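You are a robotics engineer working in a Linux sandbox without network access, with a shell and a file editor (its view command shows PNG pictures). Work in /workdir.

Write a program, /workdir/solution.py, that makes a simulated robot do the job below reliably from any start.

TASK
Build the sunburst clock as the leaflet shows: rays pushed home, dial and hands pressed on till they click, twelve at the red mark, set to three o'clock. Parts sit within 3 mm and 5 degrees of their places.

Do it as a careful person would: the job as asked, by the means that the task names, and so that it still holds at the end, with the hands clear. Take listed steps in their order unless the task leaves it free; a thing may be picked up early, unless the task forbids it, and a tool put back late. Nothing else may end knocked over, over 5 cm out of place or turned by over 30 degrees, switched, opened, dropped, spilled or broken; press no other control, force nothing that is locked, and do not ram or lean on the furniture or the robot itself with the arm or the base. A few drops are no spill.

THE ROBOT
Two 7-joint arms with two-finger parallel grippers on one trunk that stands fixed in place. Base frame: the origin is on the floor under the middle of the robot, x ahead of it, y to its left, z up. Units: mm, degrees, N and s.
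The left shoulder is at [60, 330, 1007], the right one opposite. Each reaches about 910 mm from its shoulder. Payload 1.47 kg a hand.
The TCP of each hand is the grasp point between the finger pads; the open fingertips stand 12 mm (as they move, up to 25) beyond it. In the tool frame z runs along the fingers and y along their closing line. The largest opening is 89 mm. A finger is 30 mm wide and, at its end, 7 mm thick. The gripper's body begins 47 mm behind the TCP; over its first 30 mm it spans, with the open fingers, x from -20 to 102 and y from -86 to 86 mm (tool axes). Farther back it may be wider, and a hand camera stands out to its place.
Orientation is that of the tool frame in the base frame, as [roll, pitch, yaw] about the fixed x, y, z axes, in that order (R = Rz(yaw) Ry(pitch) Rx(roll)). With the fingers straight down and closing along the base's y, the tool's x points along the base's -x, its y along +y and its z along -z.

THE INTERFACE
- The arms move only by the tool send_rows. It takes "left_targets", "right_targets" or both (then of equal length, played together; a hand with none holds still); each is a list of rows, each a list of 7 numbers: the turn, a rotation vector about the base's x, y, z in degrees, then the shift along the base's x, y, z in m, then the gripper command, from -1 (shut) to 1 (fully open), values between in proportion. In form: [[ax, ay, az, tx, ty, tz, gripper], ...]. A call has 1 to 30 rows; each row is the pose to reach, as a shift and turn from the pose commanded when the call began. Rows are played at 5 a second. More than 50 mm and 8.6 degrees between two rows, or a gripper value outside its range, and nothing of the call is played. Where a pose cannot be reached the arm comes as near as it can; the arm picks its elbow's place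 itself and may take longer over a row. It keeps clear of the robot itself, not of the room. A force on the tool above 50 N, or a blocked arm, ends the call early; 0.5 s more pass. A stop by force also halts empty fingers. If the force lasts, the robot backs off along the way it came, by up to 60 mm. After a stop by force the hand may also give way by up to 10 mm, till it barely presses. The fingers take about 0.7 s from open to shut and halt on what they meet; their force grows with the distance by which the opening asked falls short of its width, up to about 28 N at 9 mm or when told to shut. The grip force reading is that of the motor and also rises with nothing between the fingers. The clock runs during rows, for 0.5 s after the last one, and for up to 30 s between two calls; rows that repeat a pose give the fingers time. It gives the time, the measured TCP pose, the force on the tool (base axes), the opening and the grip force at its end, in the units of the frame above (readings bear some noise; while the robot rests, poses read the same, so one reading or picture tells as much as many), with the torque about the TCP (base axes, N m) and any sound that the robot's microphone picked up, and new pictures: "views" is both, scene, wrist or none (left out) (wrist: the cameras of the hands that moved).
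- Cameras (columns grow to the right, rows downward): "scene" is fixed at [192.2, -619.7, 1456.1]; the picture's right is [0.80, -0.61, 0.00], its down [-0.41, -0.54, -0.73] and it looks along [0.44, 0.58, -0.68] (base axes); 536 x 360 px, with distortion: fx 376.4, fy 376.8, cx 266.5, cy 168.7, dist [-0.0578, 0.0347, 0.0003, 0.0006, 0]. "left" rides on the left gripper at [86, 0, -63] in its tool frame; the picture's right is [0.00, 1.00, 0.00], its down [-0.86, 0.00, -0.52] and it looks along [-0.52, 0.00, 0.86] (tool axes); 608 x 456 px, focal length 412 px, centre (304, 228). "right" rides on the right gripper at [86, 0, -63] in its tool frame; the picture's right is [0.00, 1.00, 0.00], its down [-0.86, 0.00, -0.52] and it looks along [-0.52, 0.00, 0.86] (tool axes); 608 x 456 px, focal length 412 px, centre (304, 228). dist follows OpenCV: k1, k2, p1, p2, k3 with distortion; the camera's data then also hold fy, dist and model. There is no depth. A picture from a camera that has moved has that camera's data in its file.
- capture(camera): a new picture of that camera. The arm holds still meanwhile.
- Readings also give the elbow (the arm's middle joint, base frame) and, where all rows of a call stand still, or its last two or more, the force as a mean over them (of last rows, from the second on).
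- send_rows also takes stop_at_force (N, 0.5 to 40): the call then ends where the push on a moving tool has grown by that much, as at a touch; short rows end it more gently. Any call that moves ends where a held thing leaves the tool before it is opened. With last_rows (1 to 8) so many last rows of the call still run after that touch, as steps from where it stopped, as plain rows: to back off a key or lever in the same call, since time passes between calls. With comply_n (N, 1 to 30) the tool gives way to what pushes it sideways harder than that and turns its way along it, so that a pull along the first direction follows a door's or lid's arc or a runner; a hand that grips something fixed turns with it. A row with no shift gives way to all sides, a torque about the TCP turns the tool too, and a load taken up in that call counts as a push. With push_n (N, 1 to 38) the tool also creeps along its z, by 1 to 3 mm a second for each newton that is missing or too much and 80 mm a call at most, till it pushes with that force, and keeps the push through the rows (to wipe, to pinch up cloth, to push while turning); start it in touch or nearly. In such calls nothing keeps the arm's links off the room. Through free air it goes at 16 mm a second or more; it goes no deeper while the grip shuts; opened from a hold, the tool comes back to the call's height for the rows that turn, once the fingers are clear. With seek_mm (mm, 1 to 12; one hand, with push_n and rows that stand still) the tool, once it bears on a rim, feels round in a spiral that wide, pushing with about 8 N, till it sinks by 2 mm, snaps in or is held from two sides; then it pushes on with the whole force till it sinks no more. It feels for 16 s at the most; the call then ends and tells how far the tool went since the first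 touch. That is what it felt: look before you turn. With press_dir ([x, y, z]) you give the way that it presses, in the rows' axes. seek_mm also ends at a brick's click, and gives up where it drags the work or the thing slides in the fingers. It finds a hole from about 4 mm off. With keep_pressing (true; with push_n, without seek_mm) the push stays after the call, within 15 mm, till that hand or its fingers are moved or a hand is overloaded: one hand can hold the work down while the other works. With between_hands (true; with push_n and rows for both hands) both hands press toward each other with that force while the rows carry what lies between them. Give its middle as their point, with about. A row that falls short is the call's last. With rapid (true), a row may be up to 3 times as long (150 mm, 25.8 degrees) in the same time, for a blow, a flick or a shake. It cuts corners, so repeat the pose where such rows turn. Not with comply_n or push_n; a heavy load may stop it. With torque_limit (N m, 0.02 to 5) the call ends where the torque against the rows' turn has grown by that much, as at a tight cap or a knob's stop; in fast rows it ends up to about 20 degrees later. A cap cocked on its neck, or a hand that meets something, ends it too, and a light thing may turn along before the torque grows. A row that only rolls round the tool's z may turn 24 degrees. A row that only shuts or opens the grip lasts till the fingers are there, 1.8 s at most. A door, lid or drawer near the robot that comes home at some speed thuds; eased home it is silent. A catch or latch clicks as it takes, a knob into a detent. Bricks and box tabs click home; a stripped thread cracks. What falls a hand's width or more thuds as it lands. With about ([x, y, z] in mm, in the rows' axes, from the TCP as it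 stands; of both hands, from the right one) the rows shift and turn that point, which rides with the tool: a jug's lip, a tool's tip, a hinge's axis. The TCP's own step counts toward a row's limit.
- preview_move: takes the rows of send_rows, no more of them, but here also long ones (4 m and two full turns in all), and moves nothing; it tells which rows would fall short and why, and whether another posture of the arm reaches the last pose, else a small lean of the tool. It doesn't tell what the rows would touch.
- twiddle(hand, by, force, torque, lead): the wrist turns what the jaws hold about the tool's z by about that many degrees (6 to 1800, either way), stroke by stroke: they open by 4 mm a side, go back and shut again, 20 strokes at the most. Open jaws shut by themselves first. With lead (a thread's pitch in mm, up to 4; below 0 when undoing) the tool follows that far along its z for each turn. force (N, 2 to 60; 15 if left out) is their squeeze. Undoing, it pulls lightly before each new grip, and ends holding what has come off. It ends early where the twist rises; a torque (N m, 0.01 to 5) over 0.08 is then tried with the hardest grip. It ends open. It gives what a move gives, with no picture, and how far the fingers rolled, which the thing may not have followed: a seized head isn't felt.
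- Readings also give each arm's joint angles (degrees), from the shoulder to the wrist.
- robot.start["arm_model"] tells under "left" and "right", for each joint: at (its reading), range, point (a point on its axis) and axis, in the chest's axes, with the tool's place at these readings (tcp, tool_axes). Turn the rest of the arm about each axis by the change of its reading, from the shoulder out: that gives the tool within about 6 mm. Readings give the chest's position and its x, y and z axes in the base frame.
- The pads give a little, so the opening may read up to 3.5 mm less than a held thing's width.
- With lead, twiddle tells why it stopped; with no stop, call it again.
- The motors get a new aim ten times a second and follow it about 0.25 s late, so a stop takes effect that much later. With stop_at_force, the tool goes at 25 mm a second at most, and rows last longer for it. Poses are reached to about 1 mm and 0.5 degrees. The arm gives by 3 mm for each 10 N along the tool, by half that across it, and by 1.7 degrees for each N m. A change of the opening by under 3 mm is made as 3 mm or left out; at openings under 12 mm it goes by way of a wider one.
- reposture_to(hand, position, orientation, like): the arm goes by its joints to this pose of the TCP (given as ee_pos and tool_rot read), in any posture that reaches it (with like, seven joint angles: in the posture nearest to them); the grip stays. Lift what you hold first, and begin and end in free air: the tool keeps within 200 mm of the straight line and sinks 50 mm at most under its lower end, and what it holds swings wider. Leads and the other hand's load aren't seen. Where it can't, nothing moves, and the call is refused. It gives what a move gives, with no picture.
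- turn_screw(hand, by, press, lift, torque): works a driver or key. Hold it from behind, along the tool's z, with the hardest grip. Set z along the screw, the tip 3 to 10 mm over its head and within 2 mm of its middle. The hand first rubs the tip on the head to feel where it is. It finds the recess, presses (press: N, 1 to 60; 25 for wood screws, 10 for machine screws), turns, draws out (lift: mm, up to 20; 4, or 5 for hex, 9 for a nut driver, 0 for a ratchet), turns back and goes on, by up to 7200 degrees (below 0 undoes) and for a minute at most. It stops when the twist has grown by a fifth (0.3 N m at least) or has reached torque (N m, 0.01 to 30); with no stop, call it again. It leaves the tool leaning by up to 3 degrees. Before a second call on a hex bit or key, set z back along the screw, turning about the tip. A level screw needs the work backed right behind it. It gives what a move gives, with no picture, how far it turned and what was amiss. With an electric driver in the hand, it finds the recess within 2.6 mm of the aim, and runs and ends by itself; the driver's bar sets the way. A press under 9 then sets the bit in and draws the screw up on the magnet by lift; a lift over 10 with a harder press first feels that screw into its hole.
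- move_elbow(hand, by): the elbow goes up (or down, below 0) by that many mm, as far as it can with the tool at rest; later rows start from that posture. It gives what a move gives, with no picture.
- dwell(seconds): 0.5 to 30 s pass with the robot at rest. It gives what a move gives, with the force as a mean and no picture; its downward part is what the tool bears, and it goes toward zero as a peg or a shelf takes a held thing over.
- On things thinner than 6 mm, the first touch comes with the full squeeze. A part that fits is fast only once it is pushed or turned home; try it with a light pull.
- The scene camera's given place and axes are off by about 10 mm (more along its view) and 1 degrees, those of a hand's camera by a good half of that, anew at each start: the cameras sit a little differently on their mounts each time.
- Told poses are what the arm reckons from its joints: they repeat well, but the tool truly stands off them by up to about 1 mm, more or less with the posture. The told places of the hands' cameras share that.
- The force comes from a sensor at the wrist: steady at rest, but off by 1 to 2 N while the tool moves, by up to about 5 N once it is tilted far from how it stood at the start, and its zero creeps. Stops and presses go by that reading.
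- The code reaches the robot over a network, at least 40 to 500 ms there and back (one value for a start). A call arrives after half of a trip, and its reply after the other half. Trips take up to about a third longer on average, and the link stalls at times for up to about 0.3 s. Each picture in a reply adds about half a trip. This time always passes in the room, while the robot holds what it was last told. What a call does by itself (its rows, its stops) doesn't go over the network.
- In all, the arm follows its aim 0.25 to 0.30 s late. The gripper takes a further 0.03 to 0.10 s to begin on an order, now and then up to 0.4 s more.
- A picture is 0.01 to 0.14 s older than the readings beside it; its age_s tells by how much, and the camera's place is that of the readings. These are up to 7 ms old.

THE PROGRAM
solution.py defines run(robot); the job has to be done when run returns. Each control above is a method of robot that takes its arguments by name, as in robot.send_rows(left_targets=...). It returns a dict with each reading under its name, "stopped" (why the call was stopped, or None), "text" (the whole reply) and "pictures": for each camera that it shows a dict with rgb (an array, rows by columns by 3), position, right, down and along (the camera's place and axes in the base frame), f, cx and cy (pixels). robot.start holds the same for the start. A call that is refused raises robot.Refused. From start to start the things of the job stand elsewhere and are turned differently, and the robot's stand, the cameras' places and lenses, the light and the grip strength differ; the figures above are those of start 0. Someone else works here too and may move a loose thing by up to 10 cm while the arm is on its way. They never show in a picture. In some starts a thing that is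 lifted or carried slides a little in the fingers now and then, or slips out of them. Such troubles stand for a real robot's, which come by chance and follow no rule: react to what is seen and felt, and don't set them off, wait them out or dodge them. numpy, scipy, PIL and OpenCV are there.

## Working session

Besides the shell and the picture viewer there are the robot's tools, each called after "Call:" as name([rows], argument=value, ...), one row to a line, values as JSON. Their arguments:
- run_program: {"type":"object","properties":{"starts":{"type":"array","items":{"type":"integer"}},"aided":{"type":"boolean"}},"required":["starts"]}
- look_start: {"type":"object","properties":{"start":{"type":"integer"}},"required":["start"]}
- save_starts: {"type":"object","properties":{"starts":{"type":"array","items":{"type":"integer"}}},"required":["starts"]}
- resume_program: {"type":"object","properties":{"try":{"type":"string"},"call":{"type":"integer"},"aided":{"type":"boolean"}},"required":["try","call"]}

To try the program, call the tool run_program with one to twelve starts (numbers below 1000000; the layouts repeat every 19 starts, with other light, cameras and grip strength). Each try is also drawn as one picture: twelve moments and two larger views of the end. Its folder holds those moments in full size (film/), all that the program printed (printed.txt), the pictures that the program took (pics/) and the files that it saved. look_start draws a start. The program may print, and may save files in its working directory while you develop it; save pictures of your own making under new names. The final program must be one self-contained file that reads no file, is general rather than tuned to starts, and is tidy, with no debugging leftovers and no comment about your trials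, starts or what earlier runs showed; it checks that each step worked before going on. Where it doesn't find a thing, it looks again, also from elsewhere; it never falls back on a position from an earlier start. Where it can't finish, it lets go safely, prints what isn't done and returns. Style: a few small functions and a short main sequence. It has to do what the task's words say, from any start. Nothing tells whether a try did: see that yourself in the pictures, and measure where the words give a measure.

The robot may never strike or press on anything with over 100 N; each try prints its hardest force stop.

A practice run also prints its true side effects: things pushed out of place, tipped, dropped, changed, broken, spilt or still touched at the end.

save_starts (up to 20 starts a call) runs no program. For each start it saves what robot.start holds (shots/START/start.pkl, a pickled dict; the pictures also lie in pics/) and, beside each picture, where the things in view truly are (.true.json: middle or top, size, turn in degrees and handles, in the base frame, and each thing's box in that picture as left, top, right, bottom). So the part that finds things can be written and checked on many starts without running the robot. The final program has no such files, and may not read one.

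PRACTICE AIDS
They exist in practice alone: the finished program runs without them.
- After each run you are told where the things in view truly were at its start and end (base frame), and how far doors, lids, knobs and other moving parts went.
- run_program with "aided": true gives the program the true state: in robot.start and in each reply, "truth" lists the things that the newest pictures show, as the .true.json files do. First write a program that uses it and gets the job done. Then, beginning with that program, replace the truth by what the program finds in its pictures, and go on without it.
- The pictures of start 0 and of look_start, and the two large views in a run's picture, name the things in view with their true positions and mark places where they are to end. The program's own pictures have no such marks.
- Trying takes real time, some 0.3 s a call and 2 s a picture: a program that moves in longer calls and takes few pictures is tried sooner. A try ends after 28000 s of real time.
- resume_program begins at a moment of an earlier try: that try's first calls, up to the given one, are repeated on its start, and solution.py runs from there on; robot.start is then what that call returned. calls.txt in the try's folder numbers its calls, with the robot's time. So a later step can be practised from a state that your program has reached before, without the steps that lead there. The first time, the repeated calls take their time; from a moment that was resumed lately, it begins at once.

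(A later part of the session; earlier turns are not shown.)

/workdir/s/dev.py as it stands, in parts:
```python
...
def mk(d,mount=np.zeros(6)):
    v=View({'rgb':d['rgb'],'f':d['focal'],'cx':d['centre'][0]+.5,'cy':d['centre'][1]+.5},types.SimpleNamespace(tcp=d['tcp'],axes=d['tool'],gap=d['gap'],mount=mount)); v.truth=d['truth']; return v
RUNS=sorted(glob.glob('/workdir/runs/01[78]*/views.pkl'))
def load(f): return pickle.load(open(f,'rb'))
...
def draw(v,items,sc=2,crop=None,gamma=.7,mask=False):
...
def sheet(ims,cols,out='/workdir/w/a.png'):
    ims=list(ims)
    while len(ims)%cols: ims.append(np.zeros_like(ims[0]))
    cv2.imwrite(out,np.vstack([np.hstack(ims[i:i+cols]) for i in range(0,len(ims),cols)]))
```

View /workdir/w/a.png

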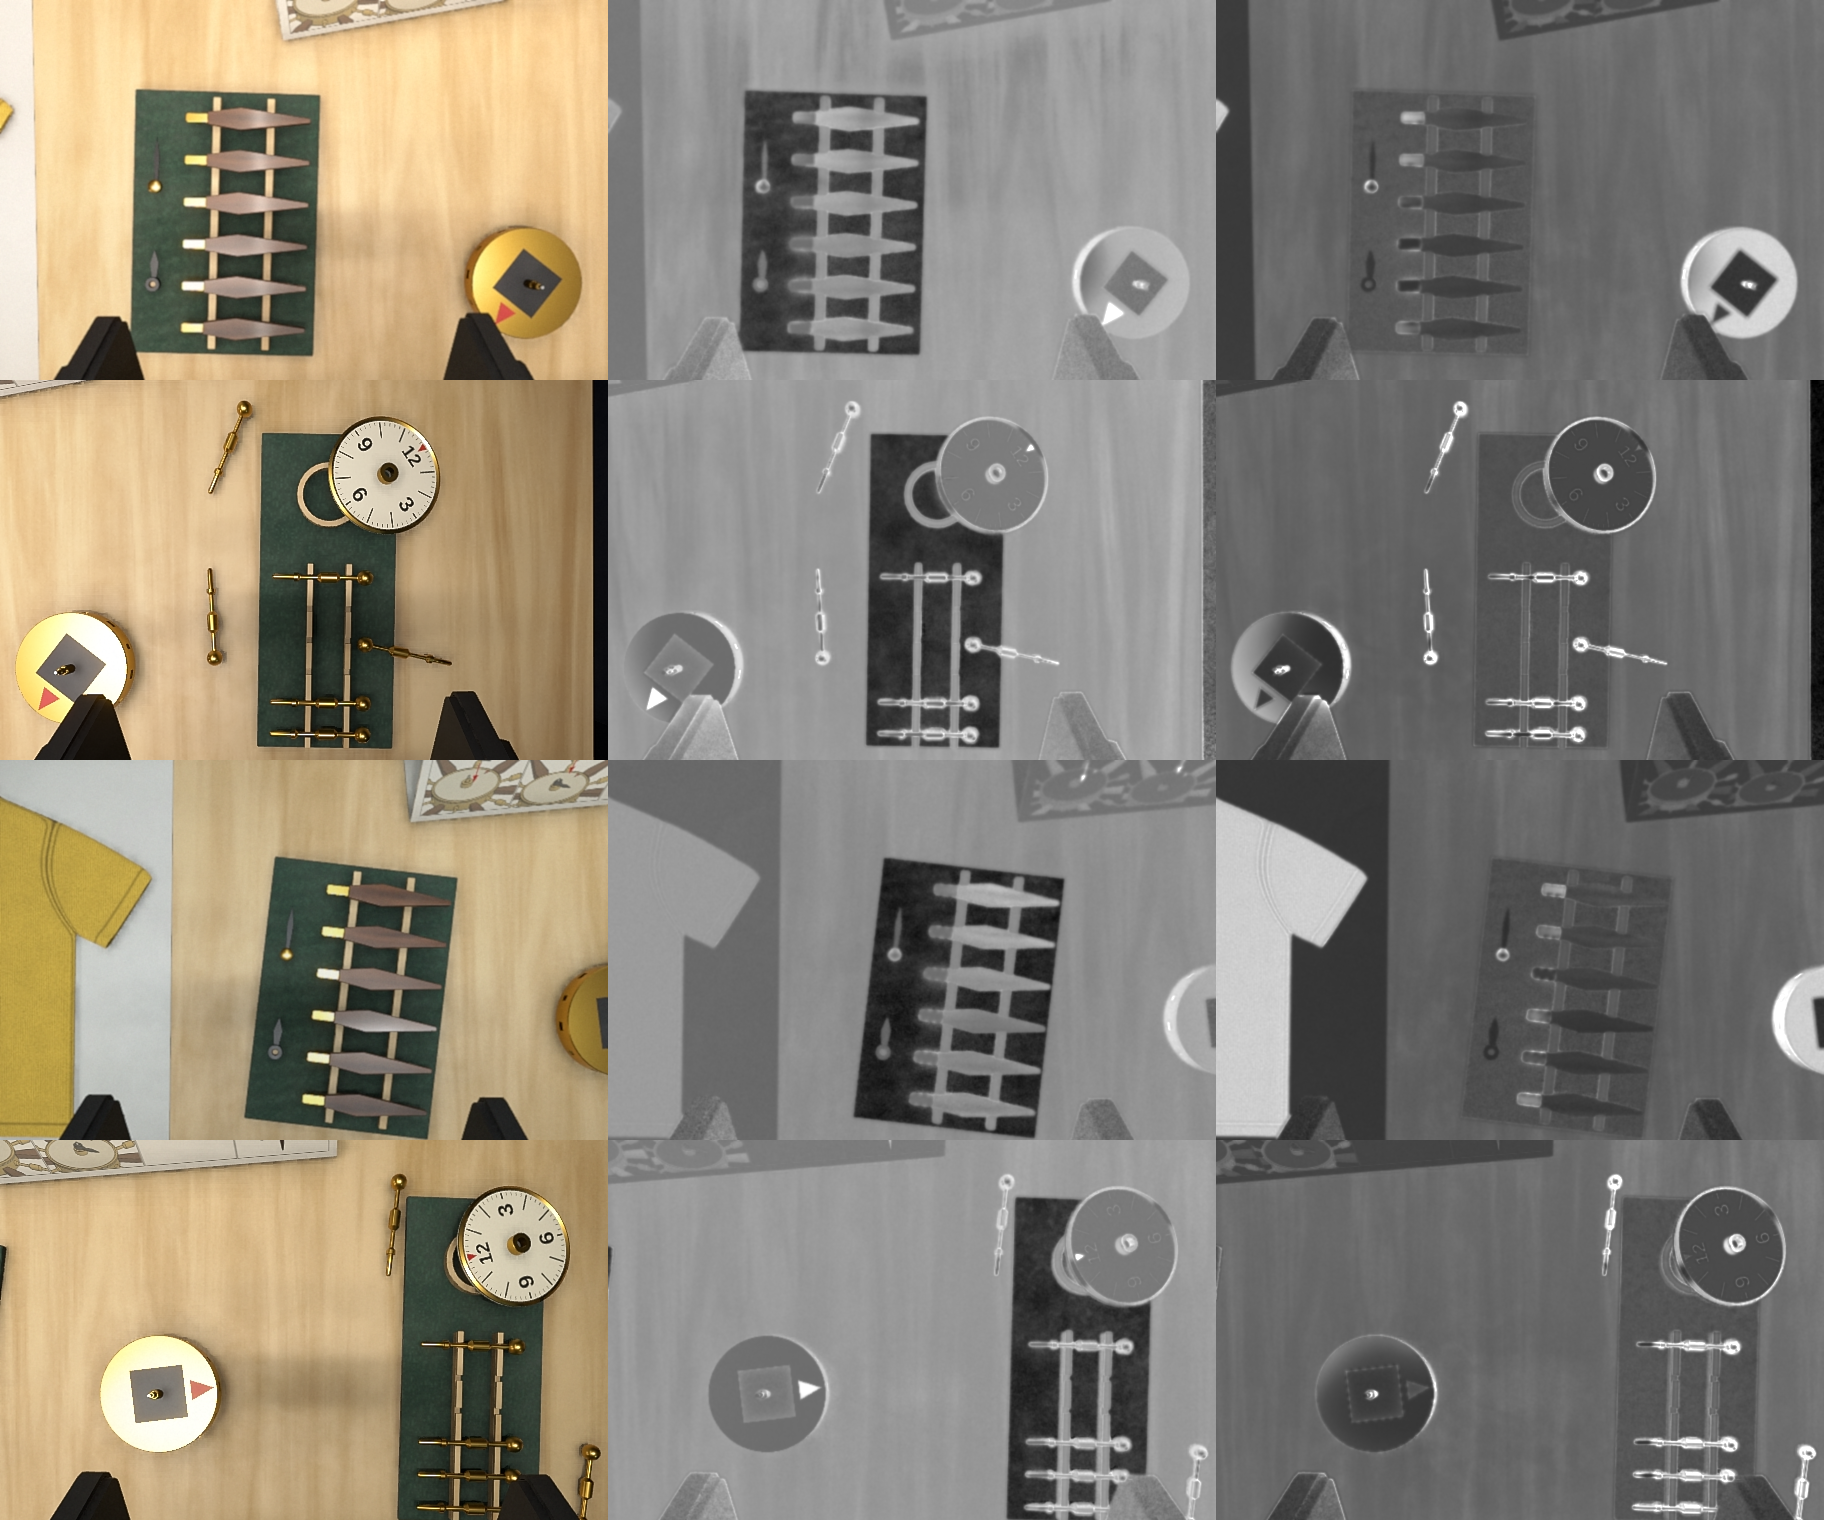

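```bash
cd /workdir/s && ls -la && cat a_base.py b_shapes.py
```

```text
total 72
drwxr-xr-x 3 agent agent  4096 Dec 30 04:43 .
drwxr-xr-x 8 agent agent  4096 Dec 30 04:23 ..
drwxr-xr-x 2 agent agent  4096 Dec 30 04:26 __pycache__
-rw-r--r-- 1 agent agent  5615 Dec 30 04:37 a_base.py
-rw-r--r-- 1 agent agent  3602 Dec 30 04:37 b_shapes.py
-rw-r--r-- 1 agent agent 10394 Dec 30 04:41 c_vision.py
-rw-r--r-- 1 agent agent  1955 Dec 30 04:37 dev.py
-rw-r--r-- 1 agent agent  1970 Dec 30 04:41 mounts.pkl
-rw-r--r-- 1 agent agent  2552 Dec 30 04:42 o1.txt
-rw-r--r-- 1 agent agent  2538 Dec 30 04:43 o2.txt
-rw-r--r-- 1 agent agent  1070 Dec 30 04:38 t1.py
-rw-r--r-- 1 agent agent  1349 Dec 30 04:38 t2.py
-rw-r--r-- 1 agent agent  3238 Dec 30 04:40 t3.py
-rw-r--r-- 1 agent agent  1363 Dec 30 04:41 t4.py
-rw-r--r-- 1 agent agent  1586 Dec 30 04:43 t5.py
"""Builds the sunburst clock: walnut rays, brass rods, dial, hour hand, minute hand.

Lengths are in mm, angles in degrees, forces in N, places in the base frame.
"""
import cv2
import numpy as np
from scipy import fft, ndimage
from scipy.optimize import least_squares
from scipy.spatial.transform import Rotation


class Setback(Exception):
    """A step did not work; it may be tried again."""


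# ---------------------------------------------------------------- geometry

UP = np.array([0.0, 0.0, 1.0])
FLIP = np.diag([1.0, -1.0, -1.0])


def turn(vector):
    return Rotation.from_rotvec(vector, degrees=True).as_matrix()


def turn_vector(axes):
    return Rotation.from_matrix(axes).as_rotvec(degrees=True)


def spin(angle):
    return turn(angle * UP)


def along(heading):
    return spin(heading)[:, 0]


def heading_of(vector):
    return np.degrees(np.arctan2(vector[1], vector[0]))


def wrap(angle, period=360):
    return (angle + period / 2) % period - period / 2


def unit(vectors):
    return vectors / np.maximum(np.linalg.norm(vectors, axis=-1, keepdims=True), 1e-9)


def apart(a, b):
    """Distance seen from above."""
    return np.linalg.norm(np.asarray(a)[..., :2] - np.asarray(b)[..., :2], axis=-1)


def at_height(point, z):
    return np.array([point[0], point[1], z])


def tilt_of(normal):
    """Rotation vector that takes the vertical to this direction."""
    return unit(np.cross(UP, normal)) * np.degrees(np.arccos(np.clip(normal[2], -1, 1)))


def tool_axes(camera_side, lean=0.0, toward=0.0):
    """Fingers down and leaning toward a heading, with the camera on the given side."""
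    return turn(-lean * along(toward + 90)) @ spin(camera_side) @ FLIP


def heading_and_tilt(axes):
    tilt = tilt_of(axes[:, 2])
    return heading_of(turn(-tilt) @ axes[:, 0]), tilt


# ---------------------------------------------------------------- the robot

CAMERA_PLACE = np.array([86.0, 0.0, -63.0])
CAMERA_AXES = Rotation.from_matrix([[0, 1, 0], [-0.8566, 0, -0.5161], [-0.5161, 0, 0.8566]]).as_matrix()
CAMERA_SLANT = 31.0
WIDE_OPEN = 88.8


def fingertip(gap):
    """How far the fingertips stand beyond the TCP."""
    return np.interp(gap, [0, 24, 50, 70, 89], [24.6, 25.5, 23.0, 19.0, 12.6])


class Arm:
    """One arm with its gripper and camera. Both arms share the dict of readings."""

    def __init__(self, robot, name, readings):
        self.robot, self.name, self.readings = robot, name, readings
        self.side = 1 if name == "left" else -1
        self.shoulder = np.array([60.0, 330.0 * self.side, 1007.0])
        self.opening = WIDE_OPEN
        self.mount = np.zeros(6)
        self.wound = self.outward(self.tcp) + self.side * self.read("joint angles")[6]
        self.track_heading()

    def read(self, key):
        return np.array(self.readings[f"{self.name}_{key}"], float)

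    @property
    def tcp(self):
        return self.read("ee_pos")

    @property
    def axes(self):
        return Rotation.from_euler("xyz", self.read("tool_rot"), degrees=True).as_matrix()

    @property
    def gap(self):
        return float(self.read("finger_gap"))

    @property
    def force(self):
        return self.read("wrist_force")

    def outward(self, point):
        return heading_of(point - self.shoulder)

    def track_heading(self):
        """Keeps the camera's side as an angle that counts whole turns."""
        self.wound += wrap(heading_and_tilt(self.axes @ FLIP)[0] - self.wound)

    def rows(self, steps):
        return [[*map(float, rotation), *map(float, shift / 1000), self.opening / WIDE_OPEN * 2 - 1]
                for rotation, shift in steps]

    def play(self, steps, **options):
        """Plays (turn, shift) steps. True if they ran to their end."""
        reply = self.robot.send_rows(**{f"{self.name}_targets": self.rows(steps)}, **options)
        self.readings.update({"heard": None, **reply})
        self.track_heading()
        return not reply["stopped"]

    def move(self, target, axes=None, pace=40.0, **options):
        """Goes straight to a pose, turning the wrist the way round that its joint allows."""
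        heading, tilt = heading_and_tilt((self.axes if axes is None else axes) @ FLIP)
        heading = self.wound + wrap(heading - self.wound)
        twist = heading - self.outward(target)
        if abs(twist) > 195 and abs(heading - self.wound) > 15:
            heading -= 360 * np.sign(twist)
        while True:
            start, tilt0 = self.axes, tilt_of(-self.axes[:, 2])
            shift, swing = target - self.tcp, heading - self.wound
            count = int(max(np.linalg.norm(shift) / pace, (abs(swing) + np.linalg.norm(tilt - tilt0)) / 8.4)) + 1
            parts = np.arange(1, count + 1)[:20] / count
            steps = [(turn_vector(turn(tilt0 + (tilt - tilt0) * t) @ tool_axes(self.wound + swing * t) @ start.T), shift * t)
                     for t in parts]
            if not self.play(steps, **options):
                return False
            missed = np.linalg.norm(target - self.tcp) - np.linalg.norm(shift) * (1 - parts[-1])
            if count <= 20 or missed > 10 or abs(heading - self.wound) > abs(swing) * (1 - parts[-1]) + 10:
                return missed < 4 and abs(heading - self.wound) < 4

    def jaws(self, opening):
        self.opening = opening
        self.play([(np.zeros(3), np.zeros(3))])

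    def view(self):
        return View(self.robot.capture(camera=self.name)["pictures"][self.name], self)

    def look_at(self, point, distance, axes):
        self.move(point - axes @ (CAMERA_AXES[2] * distance + CAMERA_PLACE), axes)
        return self.view()

# ---------------------------------------------------------------- the parts


class Pose:
    def __init__(self, place, axes):
        self.place, self.axes = np.array(place, float), axes
        self.score = 0.0

    @property
    def heading(self):
        return heading_of(self.axes[:, 0])

    def __call__(self, points):
        return self.place + np.asarray(points, float) @ self.axes.T

    def nudged(self, change):
        """Shifted by change[:3] and turned by change[3:], in its own axes."""
        return Pose(self(change[:3]), self.axes @ turn(change[3:]))


def turned(profile, axis):
    """Surface points of a convex body of revolution, from (position, radius) pairs."""
    angles = np.arange(32) * np.pi / 16
    points = np.array([(s, r * np.cos(a), r * np.sin(a)) for s, r in profile for a in angles])
    return np.roll(points, axis, 1)


def slab(sections, bevel=0.0, z=0.0):
    """Corners of a convex bar, from (x, half width, half thickness) sections."""
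    return np.array([(x, a * (w - i), z + b * (t - j)) for x, w, t in sections
                     for a in (1, -1) for b in (1, -1) for i, j in ((0, bevel), (bevel, 0))], float)


def strokes(starts, ends, count, z=0.0, tick=0):
    """Rows of (point, direction, is it a thin dark line) along straight lines."""
    return np.array([(*(a + (b - a) * t), z, *unit(b - a), 0, tick)
                     for a, b in zip(np.array(starts, float), np.array(ends, float))
                     for t in np.linspace(0.12, 0.88, count)])


def polygon(corners, count):
    return strokes(corners, np.roll(corners, 1, 0), count)


def ring(radius, z, count):
    return np.array([(*(radius * along(a) + z * UP), *along(a + 90), 0) for a in np.arange(count) * 360 / count])


def ticks(headings, inner, outer, count):
    ways = np.array([along(a)[:2] for a in headings])
    return strokes(ways * inner, ways * outer, count, tick=1)


class Kind:
    """A sort of part: convex pieces seen by their outline, and lines seen on its top.

    Its origin is where it is gripped, its x axis points to its tip or its red mark.
    """

    def __init__(self, name, height, width, pieces=(), lines=(), red=None, **more):
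        self.name, self.height, self.width, self.pieces, self.red = name, height, width, pieces, red
        self.lines = np.vstack([np.zeros((0, 7)), *lines])
        self.__dict__.update(more)


BALL = [(41 - 9 * np.cos(a), 9 * np.sin(a)) for a in np.linspace(0, np.pi, 15)]
DOME = [(0, 7.0), (6, 7.0), (7.5, 6.3), (9, 4.4), (10, 1.5)]

DRUM = Kind("drum", 24, 9.9, red=43, lines=[
    polygon([(28, 28), (-28, 28), (-28, -28), (28, -28)], 14), polygon([(59, 0), (34, 11), (34, -11)], 7),
    ring(61.5, -0.5, 48)])
DIAL = Kind("dial", 16, 21.5, red=56, lines=[
    ticks([30, 60, 120, 150, 210, 240, 300, 330], 42, 59, 6), ticks([90, 180, 270], 52, 59, 3),
    polygon([(48.5, 0), (59.5, 4), (59.5, -4)], 3), ring(61.5, 1.0, 48)])
WALNUT = Kind("walnut ray", 18, 24.0, pieces=[
    slab([(-36, 6.5, 4.5), (0, 12, 4.5), (76, 2, 4.5)], 0.7), slab([(-60, 3.8, 1.8), (-58, 5, 3), (-36, 5, 3)], 0.4)])
ROD = Kind("brass rod", 14, 12.4, pieces=[turned(profile, 0) for profile in (
    [(-64, 1.5), (-62, 3), (-40, 3)], [(-40, 5), (-35.5, 5), (-32.5, 2.5)], [(-32.5, 2.5), (33, 2.5)],
    [(-12.5, 2.5), (-9, 6.2), (9, 6.2), (12.5, 2.5)], BALL)])
HOUR = Kind("hour hand", 8, 15.6, pieces=[
    turned([(0, 7.8), (8, 7.8)], 2), slab([(6, 2.3, 0.6), (23.5, 4.5, 0.6), (39, 0.2, 0.6)], z=4)])
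MINUTE = Kind("minute hand", 8, 14.0, pieces=[
    turned(DOME, 2), slab([(6, 2, 0.6), (33, 3.2, 0.6), (56, 0.2, 0.6)], z=4)])
```

```bash
cd /workdir/s && cat c_vision.py dev.py t3.py t4.py; cat ../solution.py
```

```text
# ---------------------------------------------------------------- seeing


def hull_of(pixels):
    return cv2.convexHull(pixels.astype(np.float32), returnPoints=False)[:, 0]


def depth_in(corners, pixels):
    """How far pixels lie inside a convex outline."""
    sides = unit(np.roll(corners, -1, 0) - corners)
    normals = np.stack([-sides[:, 1], sides[:, 0]])
    return (pixels @ normals - (corners * normals.T).sum(1)).min(1)


def sample(image, pixels):
    pixels = pixels.astype(np.float32)
    return cv2.remap(image, pixels[..., 0], pixels[..., 1], cv2.INTER_LINEAR)


class View:
    """A wrist camera's picture and the pose of the tool that took it."""

    def __init__(self, picture, arm):
        self.rgb = np.asarray(picture["rgb"], np.float32)
        self.focal = picture["f"]
        self.centre = np.array([picture["cx"], picture["cy"]]) - 0.5
        self.tool = Pose(arm.tcp, arm.axes)
        self.set_mount(arm.mount)
        self.clear = self.mask_fingers(arm.gap)
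        tone = np.log(self.rgb + 16)
        gx, gy = (ndimage.gaussian_filter(tone, (1, 1, 0), order) for order in ((0, 1, 0), (1, 0, 0)))
        square = ndimage.gaussian_filter(((gx + 1j * gy) ** 2).sum(2), 0.7)
        self.edginess = np.sqrt(abs(square))
        self.grain = (square / (abs(square) + 0.04 ** 2) * self.clear).astype(np.complex64)

    def set_mount(self, mount):
        self.place = self.tool(CAMERA_PLACE + mount[:3])
        self.axes = turn(mount[3:]) @ CAMERA_AXES @ self.tool.axes.T

    def mask_fingers(self, gap):
        clear = np.ones(self.rgb.shape[:2], np.uint8)
        for side in (1, -1):
            corners = [(x, side * (gap / 2 + y), fingertip(gap) - back) for x in (15, -15)
                       for back, thick in ((0, 7), (20, 14), (60, 24)) for y in (0, thick)]
            pixels = self.project(self.tool(corners))
            cv2.fillConvexPoly(clear, pixels[hull_of(pixels)].astype(np.int32), 0)
        return cv2.erode(clear, np.ones((5, 5)), borderValue=0).astype(np.float32)

    def project(self, points):
        seen = (points - self.place) @ self.axes.T
        return self.centre + self.focal * seen[..., :2] / np.maximum(seen[..., 2:], 1.0)

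    def on_level(self, pixels, z):
        sight = (pixels - self.centre) / self.focal @ self.axes[:2] + self.axes[2]
        return self.place + sight * (z - self.place[2]) / np.minimum(sight[..., 2:], -0.05)

    def outline(self, kind, pose):
        """Rows of (point, direction, is it a tick) that should show, in the part's axes."""
        hulls = [piece[hull_of(self.project(pose(piece)))] for piece in kind.pieces]
        flat = [self.project(pose(hull)) for hull in hulls]
        rows = [kind.lines]
        for hull, corners in zip(hulls, flat):
            way = np.r_[0, np.cumsum(np.linalg.norm(np.roll(corners, -1, 0) - corners, axis=1))]
            step = max(2.0, self.focal * 2 / np.linalg.norm(pose.place - self.place))
            stops = np.arange(step / 2, way[-1], step)
            i = np.searchsorted(way, stops) - 1
            sides = (np.roll(hull, -1, 0) - hull)[i]
            points = hull[i] + sides * ((stops - way[i]) / (way[i + 1] - way[i]))[:, None]
            pixels, free = self.project(pose(points)), np.ones(len(points), bool)
            for other in flat:
                if other is not corners:
                    free &= depth_in(other, pixels) < -1
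            rows.append(np.c_[points, unit(sides), 0 * stops][free])
        return np.vstack(rows)

    def trace(self, rows, pose):
        """Pixels and normals of an outline."""
        pixels = self.project(pose(rows[:, :3]))
        ahead = unit(self.project(pose(rows[:, :3] + 0.1 * rows[:, 3:6])) - pixels)
        return pixels, np.stack([-ahead[:, 1], ahead[:, 0]], 1)

    def edges(self, rows, pose, reach):
        """The outline's points that have an edge within reach, with that edge's pixels and normals."""
        pixels, normals = self.trace(rows, pose)
        across = np.arange(-reach - 3, reach + 3.1, 0.5)
        line = pixels[:, None] + across[:, None] * normals[:, None]
        profile = sum(sample(self.rgb, line + k * normals[:, None, ::-1] * [1, -1]) for k in (-1.5, -0.5, 0.5, 1.5)) / 4
        slope = np.linalg.norm(ndimage.gaussian_filter1d(profile, 1.6, 1, 1), axis=2) * 2
        dip = ndimage.gaussian_filter1d(profile.mean(2), 3.0, 1, 2) * 12
        strength = np.where(rows[:, 6:] > 0, dip, slope)
        best = np.argmax((strength * (1 - 0.4 * (across / (reach + 1)) ** 2))[:, 6:-6], 1) + 6
        before, peak, after = (strength[np.arange(len(best)), best + k] for k in (-1, 0, 1))
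        offset = across[best] + 0.25 * np.clip((before - after) / np.minimum(before - 2 * peak + after, -1e-6), -2, 2)
        found = pixels + offset[:, None] * normals
        good = (peak > 0.03 * (profile.mean((1, 2)) + 16)) & (sample(self.clear, found[None])[0] > 0.9)
        return rows[good, :3], found[good], normals[good]

    def agreement(self, kind, pose):
        """Near 1 where the picture's edges run along the whole outline, near 0 by chance."""
        pixels, normals = self.trace(self.outline(kind, pose), pose)
        votes = sample(self.grain.view(np.float32).reshape(*self.clear.shape, 2), pixels[None])[0] @ [1, 1j]
        shown = max(sample(self.clear, pixels[None]).sum(), 0.6 * len(pixels), 1)
        return (votes * (normals @ [1, -1j]) ** 2).real.sum() / shown

    def red_heading(self, kind, place):
        """Where the red mark lies round a drum or dial, and how red it is."""
        headings = np.arange(0, 360, 2.0)
        points = place + kind.red * np.array([along(a) for a in headings])
        red, green, blue = sample(self.rgb, self.project(points)[None])[0].T
        redness = ndimage.gaussian_filter1d((red - 2 * green + blue) / (red + green + blue + 40), 1.5, mode="wrap")
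        return headings[np.argmax(redness)], redness.max() - np.median(redness)


def misses(view, seen, pose):
    points, pixels, normals = seen
    return ((view.project(pose(points)) - pixels) * normals).sum(1)


def refine(views, kind, guess, doubt, start=None, reaches=(4, 3, 2, 2)):
    """Draws a pose onto the pictures' edges. Doubt: how far its shift and turn may be off."""
    change = np.zeros(6) if start is None else np.array(start, float)
    stiffness = 1 / np.square(doubt, dtype=float)
    for reach in reaches:
        pose = guess.nudged(change)
        seen = [view.edges(view.outline(kind, pose), pose, reach) for view in views]

        def errors(trial):
            moved = guess.nudged(trial)
            return np.concatenate([misses(view, s, moved) for view, s in zip(views, seen)])

        slopes = np.array([(errors(change + d) - errors(change)) * 100 for d in np.eye(6) / 100]).T
        for _ in range(4):
            error = errors(change)
            weight = 1 / (1 + (error * 4 / reach) ** 2) / reach ** 2
            change -= np.linalg.solve(slopes.T @ (slopes * weight[:, None]) + np.diag(stiffness),
                                      slopes.T @ (weight * error) + stiffness * change)
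    pose = guess.nudged(change)
    pose.score = min(view.agreement(kind, pose) for view in views)
    return pose


def locate(views, kind, guess, doubt, tries=3):
    """Finds a part near a guess, first by sliding its outline over the last picture."""
    view = views[-1]
    scale = view.focal / np.linalg.norm(guess.place - view.place)
    span = int(2 * max(doubt[:2]) * scale) + 2
    shifts = np.stack(np.meshgrid(*[np.arange(-span, span + 1, 2)] * 2), -1).reshape(-1, 2)
    soft = np.pad(ndimage.gaussian_filter(view.grain, 1.0), 1)
    rows = view.outline(kind, guess)[::1 if kind.red else 2]
    options = []
    for yaw in 3.0 * np.arange(-(2 * doubt[5] // 3), 2 * doubt[5] // 3 + 1):
        for pitch in (0, -1.5 * doubt[4], 1.5 * doubt[4]) if doubt[4] > 6 else (0,):
            pixels, normals = view.trace(rows, guess.nudged(np.array([0, 0, 0, 0, pitch, yaw])))
            at = np.clip(np.rint(pixels + shifts[:, None] + 1).astype(int), 0, np.array(soft.shape[::-1]) - 1)
            votes = (soft[at[..., 1], at[..., 0]] @ (normals @ [1, -1j]) ** 2).real
            place = view.on_level(view.project(guess.place) + shifts[np.argmax(votes)], guess.place[2])
            options.append((votes.max(), np.r_[(place - guess.place) @ guess.axes, 0, pitch, yaw]))
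    options.sort(key=lambda option: -option[0])
    return max((refine(views, kind, guess, doubt, start) for _, start in options[:tries]), key=lambda pose: pose.score)


def candidates(view, kind, z, count):
    """Likely poses of a part anywhere in a picture taken from straight above."""
    soft = ndimage.gaussian_filter(view.grain, 1.0)[::2, ::2]
    size = [fft.next_fast_len(n + 40) for n in soft.shape]
    spectrum = fft.fft2(soft, size)
    middle = view.on_level(view.centre, z)
    rows = view.outline(kind, Pose(middle, np.eye(3)))
    headings = np.arange(0, 90 if kind.red else 360, 5.0)
    votes = []
    for heading in headings:
        pixels, normals = view.trace(rows, Pose(middle, spin(heading)))
        at = np.rint((pixels - view.centre) / 2).astype(int)
        stencil = np.zeros(size, np.complex64)
        np.add.at(stencil, (at[:, 1], at[:, 0]), (normals @ [1, 1j]) ** 2)
        votes.append(fft.ifft2(spectrum * fft.fft2(stencil).conj()).real[:soft.shape[0], :soft.shape[1]] / len(rows))
    best, which = np.max(votes, 0), np.argmax(votes, 0)
    peaks = np.argwhere((best == ndimage.maximum_filter(best, 7)) & (best > 0.15))
    peaks = sorted(peaks, key=lambda peak: -best[tuple(peak)])[:count]
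    return [Pose(view.on_level(2.0 * peak[::-1], z), spin(headings[which[tuple(peak)]])) for peak in peaks]


LYING = (4, 4, 4, 2, 8, 3)
DOUBT = {DRUM: (4, 4, 4, 0.3, 0.3, 3), DIAL: (5, 5, 6, 8, 6, 3), HOUR: (3, 3, 2, 2, 2, 4), MINUTE: (3, 3, 2, 2, 2, 4)}


def detect(view, kind, table, count):
    """The parts of a kind that a picture from straight above shows, best first."""
    found = []
    for guess in candidates(view, kind, table + kind.height, count):
        if kind.red:
            heading, redness = view.red_heading(kind, guess.place)
            guess = Pose(guess.place, spin(heading))
        pose = locate([view], kind, guess, DOUBT.get(kind, LYING), 1)
        pose.red = redness if kind.red else 0
        found.append(pose)
    return sorted(found, key=lambda pose: -pose.score)
import pickle,glob,time,sys,types
src=''.join(open(f).read() for f in sorted(glob.glob('/workdir/s/[a-z]_*.py')))
exec(compile(src,'all.py','exec'))
np.set_printoptions(precision=1,suppress=True,linewidth=170)
def mk(d,mount=np.zeros(6)):
    v=View({'rgb':d['rgb'],'f':d['focal'],'cx':d['centre'][0]+.5,'cy':d['centre'][1]+.5},types.SimpleNamespace(tcp=d['tcp'],axes=d['tool'],gap=d['gap'],mount=mount)); v.truth=d['truth']; return v
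RUNS=sorted(glob.glob('/workdir/runs/01[78]*/views.pkl'))
def load(f): return pickle.load(open(f,'rb'))
def tpose(t):
    n=t['name']; c=np.array(t['centre']); y=t['yaw']
    if n=='clock drum': return DRUM,Pose(at_height(c,754),spin(y+90))
    if n=='clock dial': return DIAL,Pose(c-[0,0,3],spin(y+90))
    if n=='walnut ray': return WALNUT,Pose(c-8*along(y),spin(y))
    if n=='brass rod': return ROD,Pose(c+6*along(y),spin(y)@turn([0,-t['tilt'],0]))
    if n=='short hour hand': return HOUR,Pose(c-15.7*along(y)-[0,0,4],spin(y))
    if n=='long minute hand': return MINUTE,Pose(c-24.5*along(y+90)-[0,0,5],spin(y+90))
    return None,None
def truths(v,kind): return [p for k,p in map(tpose,v.truth) if k is kind]
def draw(v,items,sc=2,crop=None,gamma=.7,mask=False):
    im=(v.rgb/255)**gamma*255
    if mask: im=im*(1-.0)+(1-v.clear[...,None])*[60,0,60]
    im=cv2.resize(im.clip(0,255)[:,:,::-1].astype(np.uint8),None,fx=sc,fy=sc,interpolation=cv2.INTER_CUBIC); U=[]
    for kind,pose in items:
        uv=(v.trace(v.outline(kind,pose),pose)[0]+.5)*sc-.5; U.append(uv)
        for q in uv: cv2.circle(im,tuple(int(round(a*16)) for a in q),12,(255,255,0),-1,cv2.LINE_AA,4)
    if crop:
        c=(np.vstack(U).min(0)+np.vstack(U).max(0))/2; im=cv2.getRectSubPix(im,crop,tuple(map(float,c)))
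    return im
def sheet(ims,cols,out='/workdir/w/a.png'):
    ims=list(ims)
    while len(ims)%cols: ims.append(np.zeros_like(ims[0]))
    cv2.imwrite(out,np.vstack([np.hstack(ims[i:i+cols]) for i in range(0,len(ims),cols)]))
from dev import *
import json,copy
np.set_printoptions(precision=2)
def fing(g):
    y0,z0,xb,xc,zc,xd,yd=g; rows=[]
    for s in (1,-1):
        for a,b,n in (((-11,y0,z0),(11,y0,z0),10),((xb,y0,z0-20),(xb,y0,z0-4),10),((xc,y0+3,zc),(xc,y0+6.5,zc),4),((xd,yd,z0-14),(xd,yd,z0-2),10)):
            a,b=np.array(a)*[1,s,1],np.array(b)*[1,s,1]
            rows+=[(*(a+(b-a)*t),*unit(b-a),0) for t in np.linspace(.1,.9,n)]
    return np.array(rows)
G0=np.array([44.4,12,-14,14,12,15,51.4])
cams=[]; MK=DRUM.lines[:-48]
for f in RUNS:
    D=load(f); J=[json.load(open(j)) for j in sorted(glob.glob(f[:-9]+'pics/*.json')) if '000_' not in j and 'true' not in j]
    for (n,d),j in zip(D.items(),J):
        A=Rotation.from_matrix(np.array([j['right'],j['down'],j['along']])).as_matrix(); R=A.T@CAMERA_AXES; p=j['position']-R@CAMERA_PLACE
        d['tool'],d['tcp']=R,p
    for h in ('left','right'):
        V=[mk(D[f'cal_{h}{i}']) for i in range(5)]; T=truths(V[-1],DRUM)[0]
        V=[v for v in V if apart(truths(v,DRUM)[0].place,T.place)<2]
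        P=[locate([v],DRUM,T,[8,8,12,1,1,3]) for v in V]; seen=[v.edges(MK,p,2) for v,p in zip(V,P)]
        d=dict(D[f'cal_{h}1']); d['rgb']=np.max([D[f'cal_{h}{i}']['rgb'] for i in range(5)],0)
        View.mask_fingers,old=(lambda s,g:np.ones(s.rgb.shape[:2],np.float32)),View.mask_fingers
        c=mk(d); View.mask_fingers=old
        K=Kind('f',0,0,lines=[fing(G0)],red=1)
        p=max((locate([c],K,c.tool.nudged(np.r_[0,0,z,0,0,0]),[9,9,4,1,1,1],1) for z in range(-16,17,4)),key=lambda p:p.score)
        cams.append(dict(V=V,seen=seen,T=T,c=c,p=p,name=f[-12:-10]+h[0]))
def res(y,split=False):
    g=y[:7]; out=[]; rows=fing(g)
    for i,C in enumerate(cams):
        x=y[7+10*i:17+10*i]; p=C['T'].nudged(np.r_[x[6:9],0,0,x[9]])
        for v in C['V']+[C['c']]: v.set_mount(x[:6])
        a=np.concatenate([misses(v,s,p) for v,s in zip(C['V'],C['seen'])])
        b=misses(C['c'],(rows[C['idx'],:3],*C['fs'][1:]),C['c'].tool)
        out.append((a,b))
    return out if split else np.concatenate([np.r_[a*.3,b] for a,b in out])
y=np.r_[G0,np.zeros(10*len(cams))]
for it,reach in enumerate((4,3,2)):
    rows=fing(y[:7])
    for C in cams:
        C['fs']=C['c'].edges(rows,C['p'] if it==0 else C['c'].tool,reach); C['idx']=[np.argmin(np.linalg.norm(rows[:,:3]-q,axis=1)) for q in C['fs'][0]]
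    for k in range(4):
        r=res(y); Jm=np.zeros((len(r),len(y))); n=np.r_[0,np.cumsum([len(a)+len(b) for a,b in res(y,True)])]
        for j in range(17):
            d=np.zeros(len(y))
            if j<7: d[j]=.01; Jm[:,j]=(res(y+d)-r)*100
            else:
                d[j::10]=.01; dr=(res(y+d)-r)*100
                for i in range(len(cams)): Jm[n[i]:n[i+1],j+10*i]=dr[n[i]:n[i+1]]
        w=1/(1+(r/.3)**2); S=np.r_[np.full(7,.01),np.zeros(len(y)-7)]
        y-=np.linalg.solve(Jm.T@(Jm*w[:,None])+np.diag(S),Jm.T@(w*r)+S*(y-np.r_[G0,y[7:]]))
    o=res(y,True); print(y[:7])
M={}
for i,(C,(a,b)) in enumerate(zip(cams,o)):
    print(C['name'],round(C['p'].score,2),y[7+10*i:17+10*i],round(np.median(abs(a)),2),round(np.median(abs(b)),2),len(b)); M[C['name']]=y[7+10*i:13+10*i]
print(y[7:].reshape(-1,10).mean(0),y[7:].reshape(-1,10).std(0))
pickle.dump(M,open('mounts.pkl','wb'))
from dev import *
M=load('mounts.pkl'); kinds=eval(sys.argv[1]); np.set_printoptions(precision=2)
for kind in kinds:
  TP=[];FP=[];E=[]; t0=time.time()
  for f in RUNS:
    D=load(f); best={}
    for n in ('s_left','s_right','s_right2','s_mid'):
        v=mk(D[n],M[f[-12:-10]+('l' if 'left' in n else 'r')]); T=truths(v,kind)
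        for t in T: best.setdefault(tuple(t.place.round(-0)),(0,None))
        for p in detect(v,kind,730,10 if kind in(WALNUT,ROD) else 3):
            m=[t for t in T if apart(t.place,p.place)<8 and abs(wrap(t.heading-p.heading))<10]
            if m:
                k=tuple(m[0].place.round())
                if p.score>best[k][0]: best[k]=(p.score,np.r_[p.place-m[0].place,turn_vector(m[0].axes.T@p.axes)],p.red)
            elif not any(apart(t.place,p.place)<60 and kind.red is None and abs((p.place-t.place)@t.axes[:,1])<8 and p.score<best[tuple(t.place.round())][0] for t in T): FP.append((round(p.score,2),f[-12:-10],n,p.place.round(),round(p.heading),round(p.red,2)))
    for k,b in best.items():
        TP.append((round(b[0],2),f[-12:-10],np.array(k)))
        if b[1] is not None: E.append(b[1])
  print(kind.name,len(TP),'time',round((time.time()-t0)/44,2)); print(' worst',sorted(TP,key=lambda a:a[0])[:6]); print(' FP',sorted(FP,key=lambda a:-a[0])[:5]); print(' err',np.mean(E,0),np.std(E,0),abs(np.array(E)).max(0))
import sys,os,pickle
sys.path.insert(0,'/workdir/s')
from a_base import *
def plan(arm,point,axis):
    o=arm.outward(point); opts=[]
    for lean in range(0,46,2):
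        for off in range(-75,76,15):
            z=tool_axes(0,lean,o+off)[:,2]
            if np.interp(np.degrees(np.arcsin(z@along(o))),[0,20,30,40,50],[715,795,825,850,868])<apart(point,arm.shoulder): continue
            y=unit(np.cross(z,axis)); x=np.cross(y,z)
            if x[2]<-.3: x,y=-x,-y
            opts.append((lean+2*np.degrees(np.arcsin(abs(y[2]))),np.c_[x,y,z]))
    return min(opts,key=lambda o:o[0])[1]
def run(robot):
    rd=dict(robot.start); L,R=Arm(robot,'left',rd),Arm(robot,'right',rd)
    out={}; cap=robot.capture; truth={}
    class Spy:
        def __getattr__(s,k): return getattr(robot,k)
        def capture(s,**k):
            r=cap(**k); truth['t']=r.get('truth'); return r
        def send_rows(s,**k):
            r=robot.send_rows(**k)
            ex=[e[:150] for e in r['text'].split('chest axes')[1].split('\n')[1:]]
            if ex: print(ex)
            return r
    L.robot=R.robot=Spy()
    def keep(n,v):
        d=dict(v.__dict__); d['rgb']=v.rgb.astype(np.uint8); d['truth']=truth['t']; out[n]=d
    down=tool_axes(0,31,0)
    keep('s_left',L.look_at(np.array([685,260,730.]),470,down))
    L.move(np.array([520,420,1000.]),tool_axes(0))
    keep('s_right',R.look_at(np.array([685,-470,730.]),470,down))
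    keep('s_right2',R.look_at(np.array([685,-245,730.]),470,down))
    keep('s_mid',R.look_at(np.array([685,-20,730.]),470,down))
    D=at_height([t for t in truth['t'] if t['name']=='clock drum'][0]['centre'],754)
    for A,B in ((R,L),(L,R)):
        B.move(np.array([520,B.side*420,1000.]),tool_axes(0))
        o=A.outward(D)
        for i,(side,lean,dist) in enumerate(((0,31,260),(0,25,160),(90,12,190),(170,8,200),(-90,12,190))):
            keep(f'cal_{A.name}{i}',A.look_at(D,dist,tool_axes(o+side*A.side,lean,o)))
    T=out['s_left']['truth']
    for n in ('short hour hand','long minute hand'):
        t=[t for t in T if t['name']==n][0]; c=np.array(t['centre']); y=t['yaw']+(90 if 'long' in n else 0)
        L.opening=30
        keep(n.split()[1],L.look_at(c,170,tool_axes(y,15,L.outward(c))))
    L.move(np.array([520,420,1000.]),tool_axes(0))
    T=out['s_right']['truth']
    t=[t for t in T if t['name']=='clock dial'][0]; c=np.array(t['centre']); o=R.outward(c); R.opening=40
    keep('dial',R.look_at(c,210,tool_axes(o,40,o)))
    rods={tuple(t['centre']):t for n in ('s_right','s_right2','s_mid') for t in out[n]['truth'] if t['name']=='brass rod'}
    rods=sorted(rods.values(),key=lambda t:(t['tilt']==0,-t['centre'][0])); rods=[t for t in rods if t['tilt']]+[t for t in rods if not t['tilt']][:1]
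    R.opening=24
    for i,t in enumerate(rods):
        ax=along(t['yaw']); c=np.array(t['centre'])+ax*6; A=plan(R,c,ax)
        for j,hh in enumerate((100,35)):
            ok=R.move(c-A[:,2]*(21+hh),A); keep(f'rod{i}_{j}',R.view())
            if not ok: print('short',t,R.tcp,R.readings['right_joint angles'])
        R.move(R.tcp+[-20,0,60])
    R.move(np.array([520,-420,1000.]),tool_axes(0))
    t=max([t for t in out['s_left']['truth'] if t['name']=='walnut ray'],key=lambda t:t['centre'][0]); L.opening=36
    ax=along(t['yaw']); c=np.array(t['centre'])-ax*8; A=plan(L,c,ax)
    for j,hh in enumerate((100,35)):
        ok=L.move(c-A[:,2]*(21+hh),A); keep(f'ray_{j}',L.view())
        if not ok: print('short',t,L.tcp,L.readings['left_joint angles'])
    pickle.dump(out,open('views.pkl','wb'))
```

```bash
cd /workdir/s && cat > t6.py <<'E'
from dev import *
M=load('mounts.pkl'); ims=[]
for f in RUNS[2:5]:
    D=load(f)
    for n in ('s_left','s_mid','s_right2','s_right'):
        v=mk(D[n],M[f[-12:-10]+('l' if 'left' in n else 'r')])
        ims.append(cv2.rotate(draw(v,[],sc=.8),cv2.ROTATE_180) if 0 else draw(v,[],sc=.8))
sheet(ims,4)
E
python3 t6.py; ls ../runs | tail -25; nproc
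```

```text
002_start1
003_start0
004_start0
005_start0
006_start0
007_start0
008_start0
009_start0
010_start0
011_start0
012_start0
013_start0
016_start27
017_start46
018_start38
018_start39
018_start41
018_start42
018_start47
018_start48
018_start49
018_start50
018_start52
018_start54
2
```

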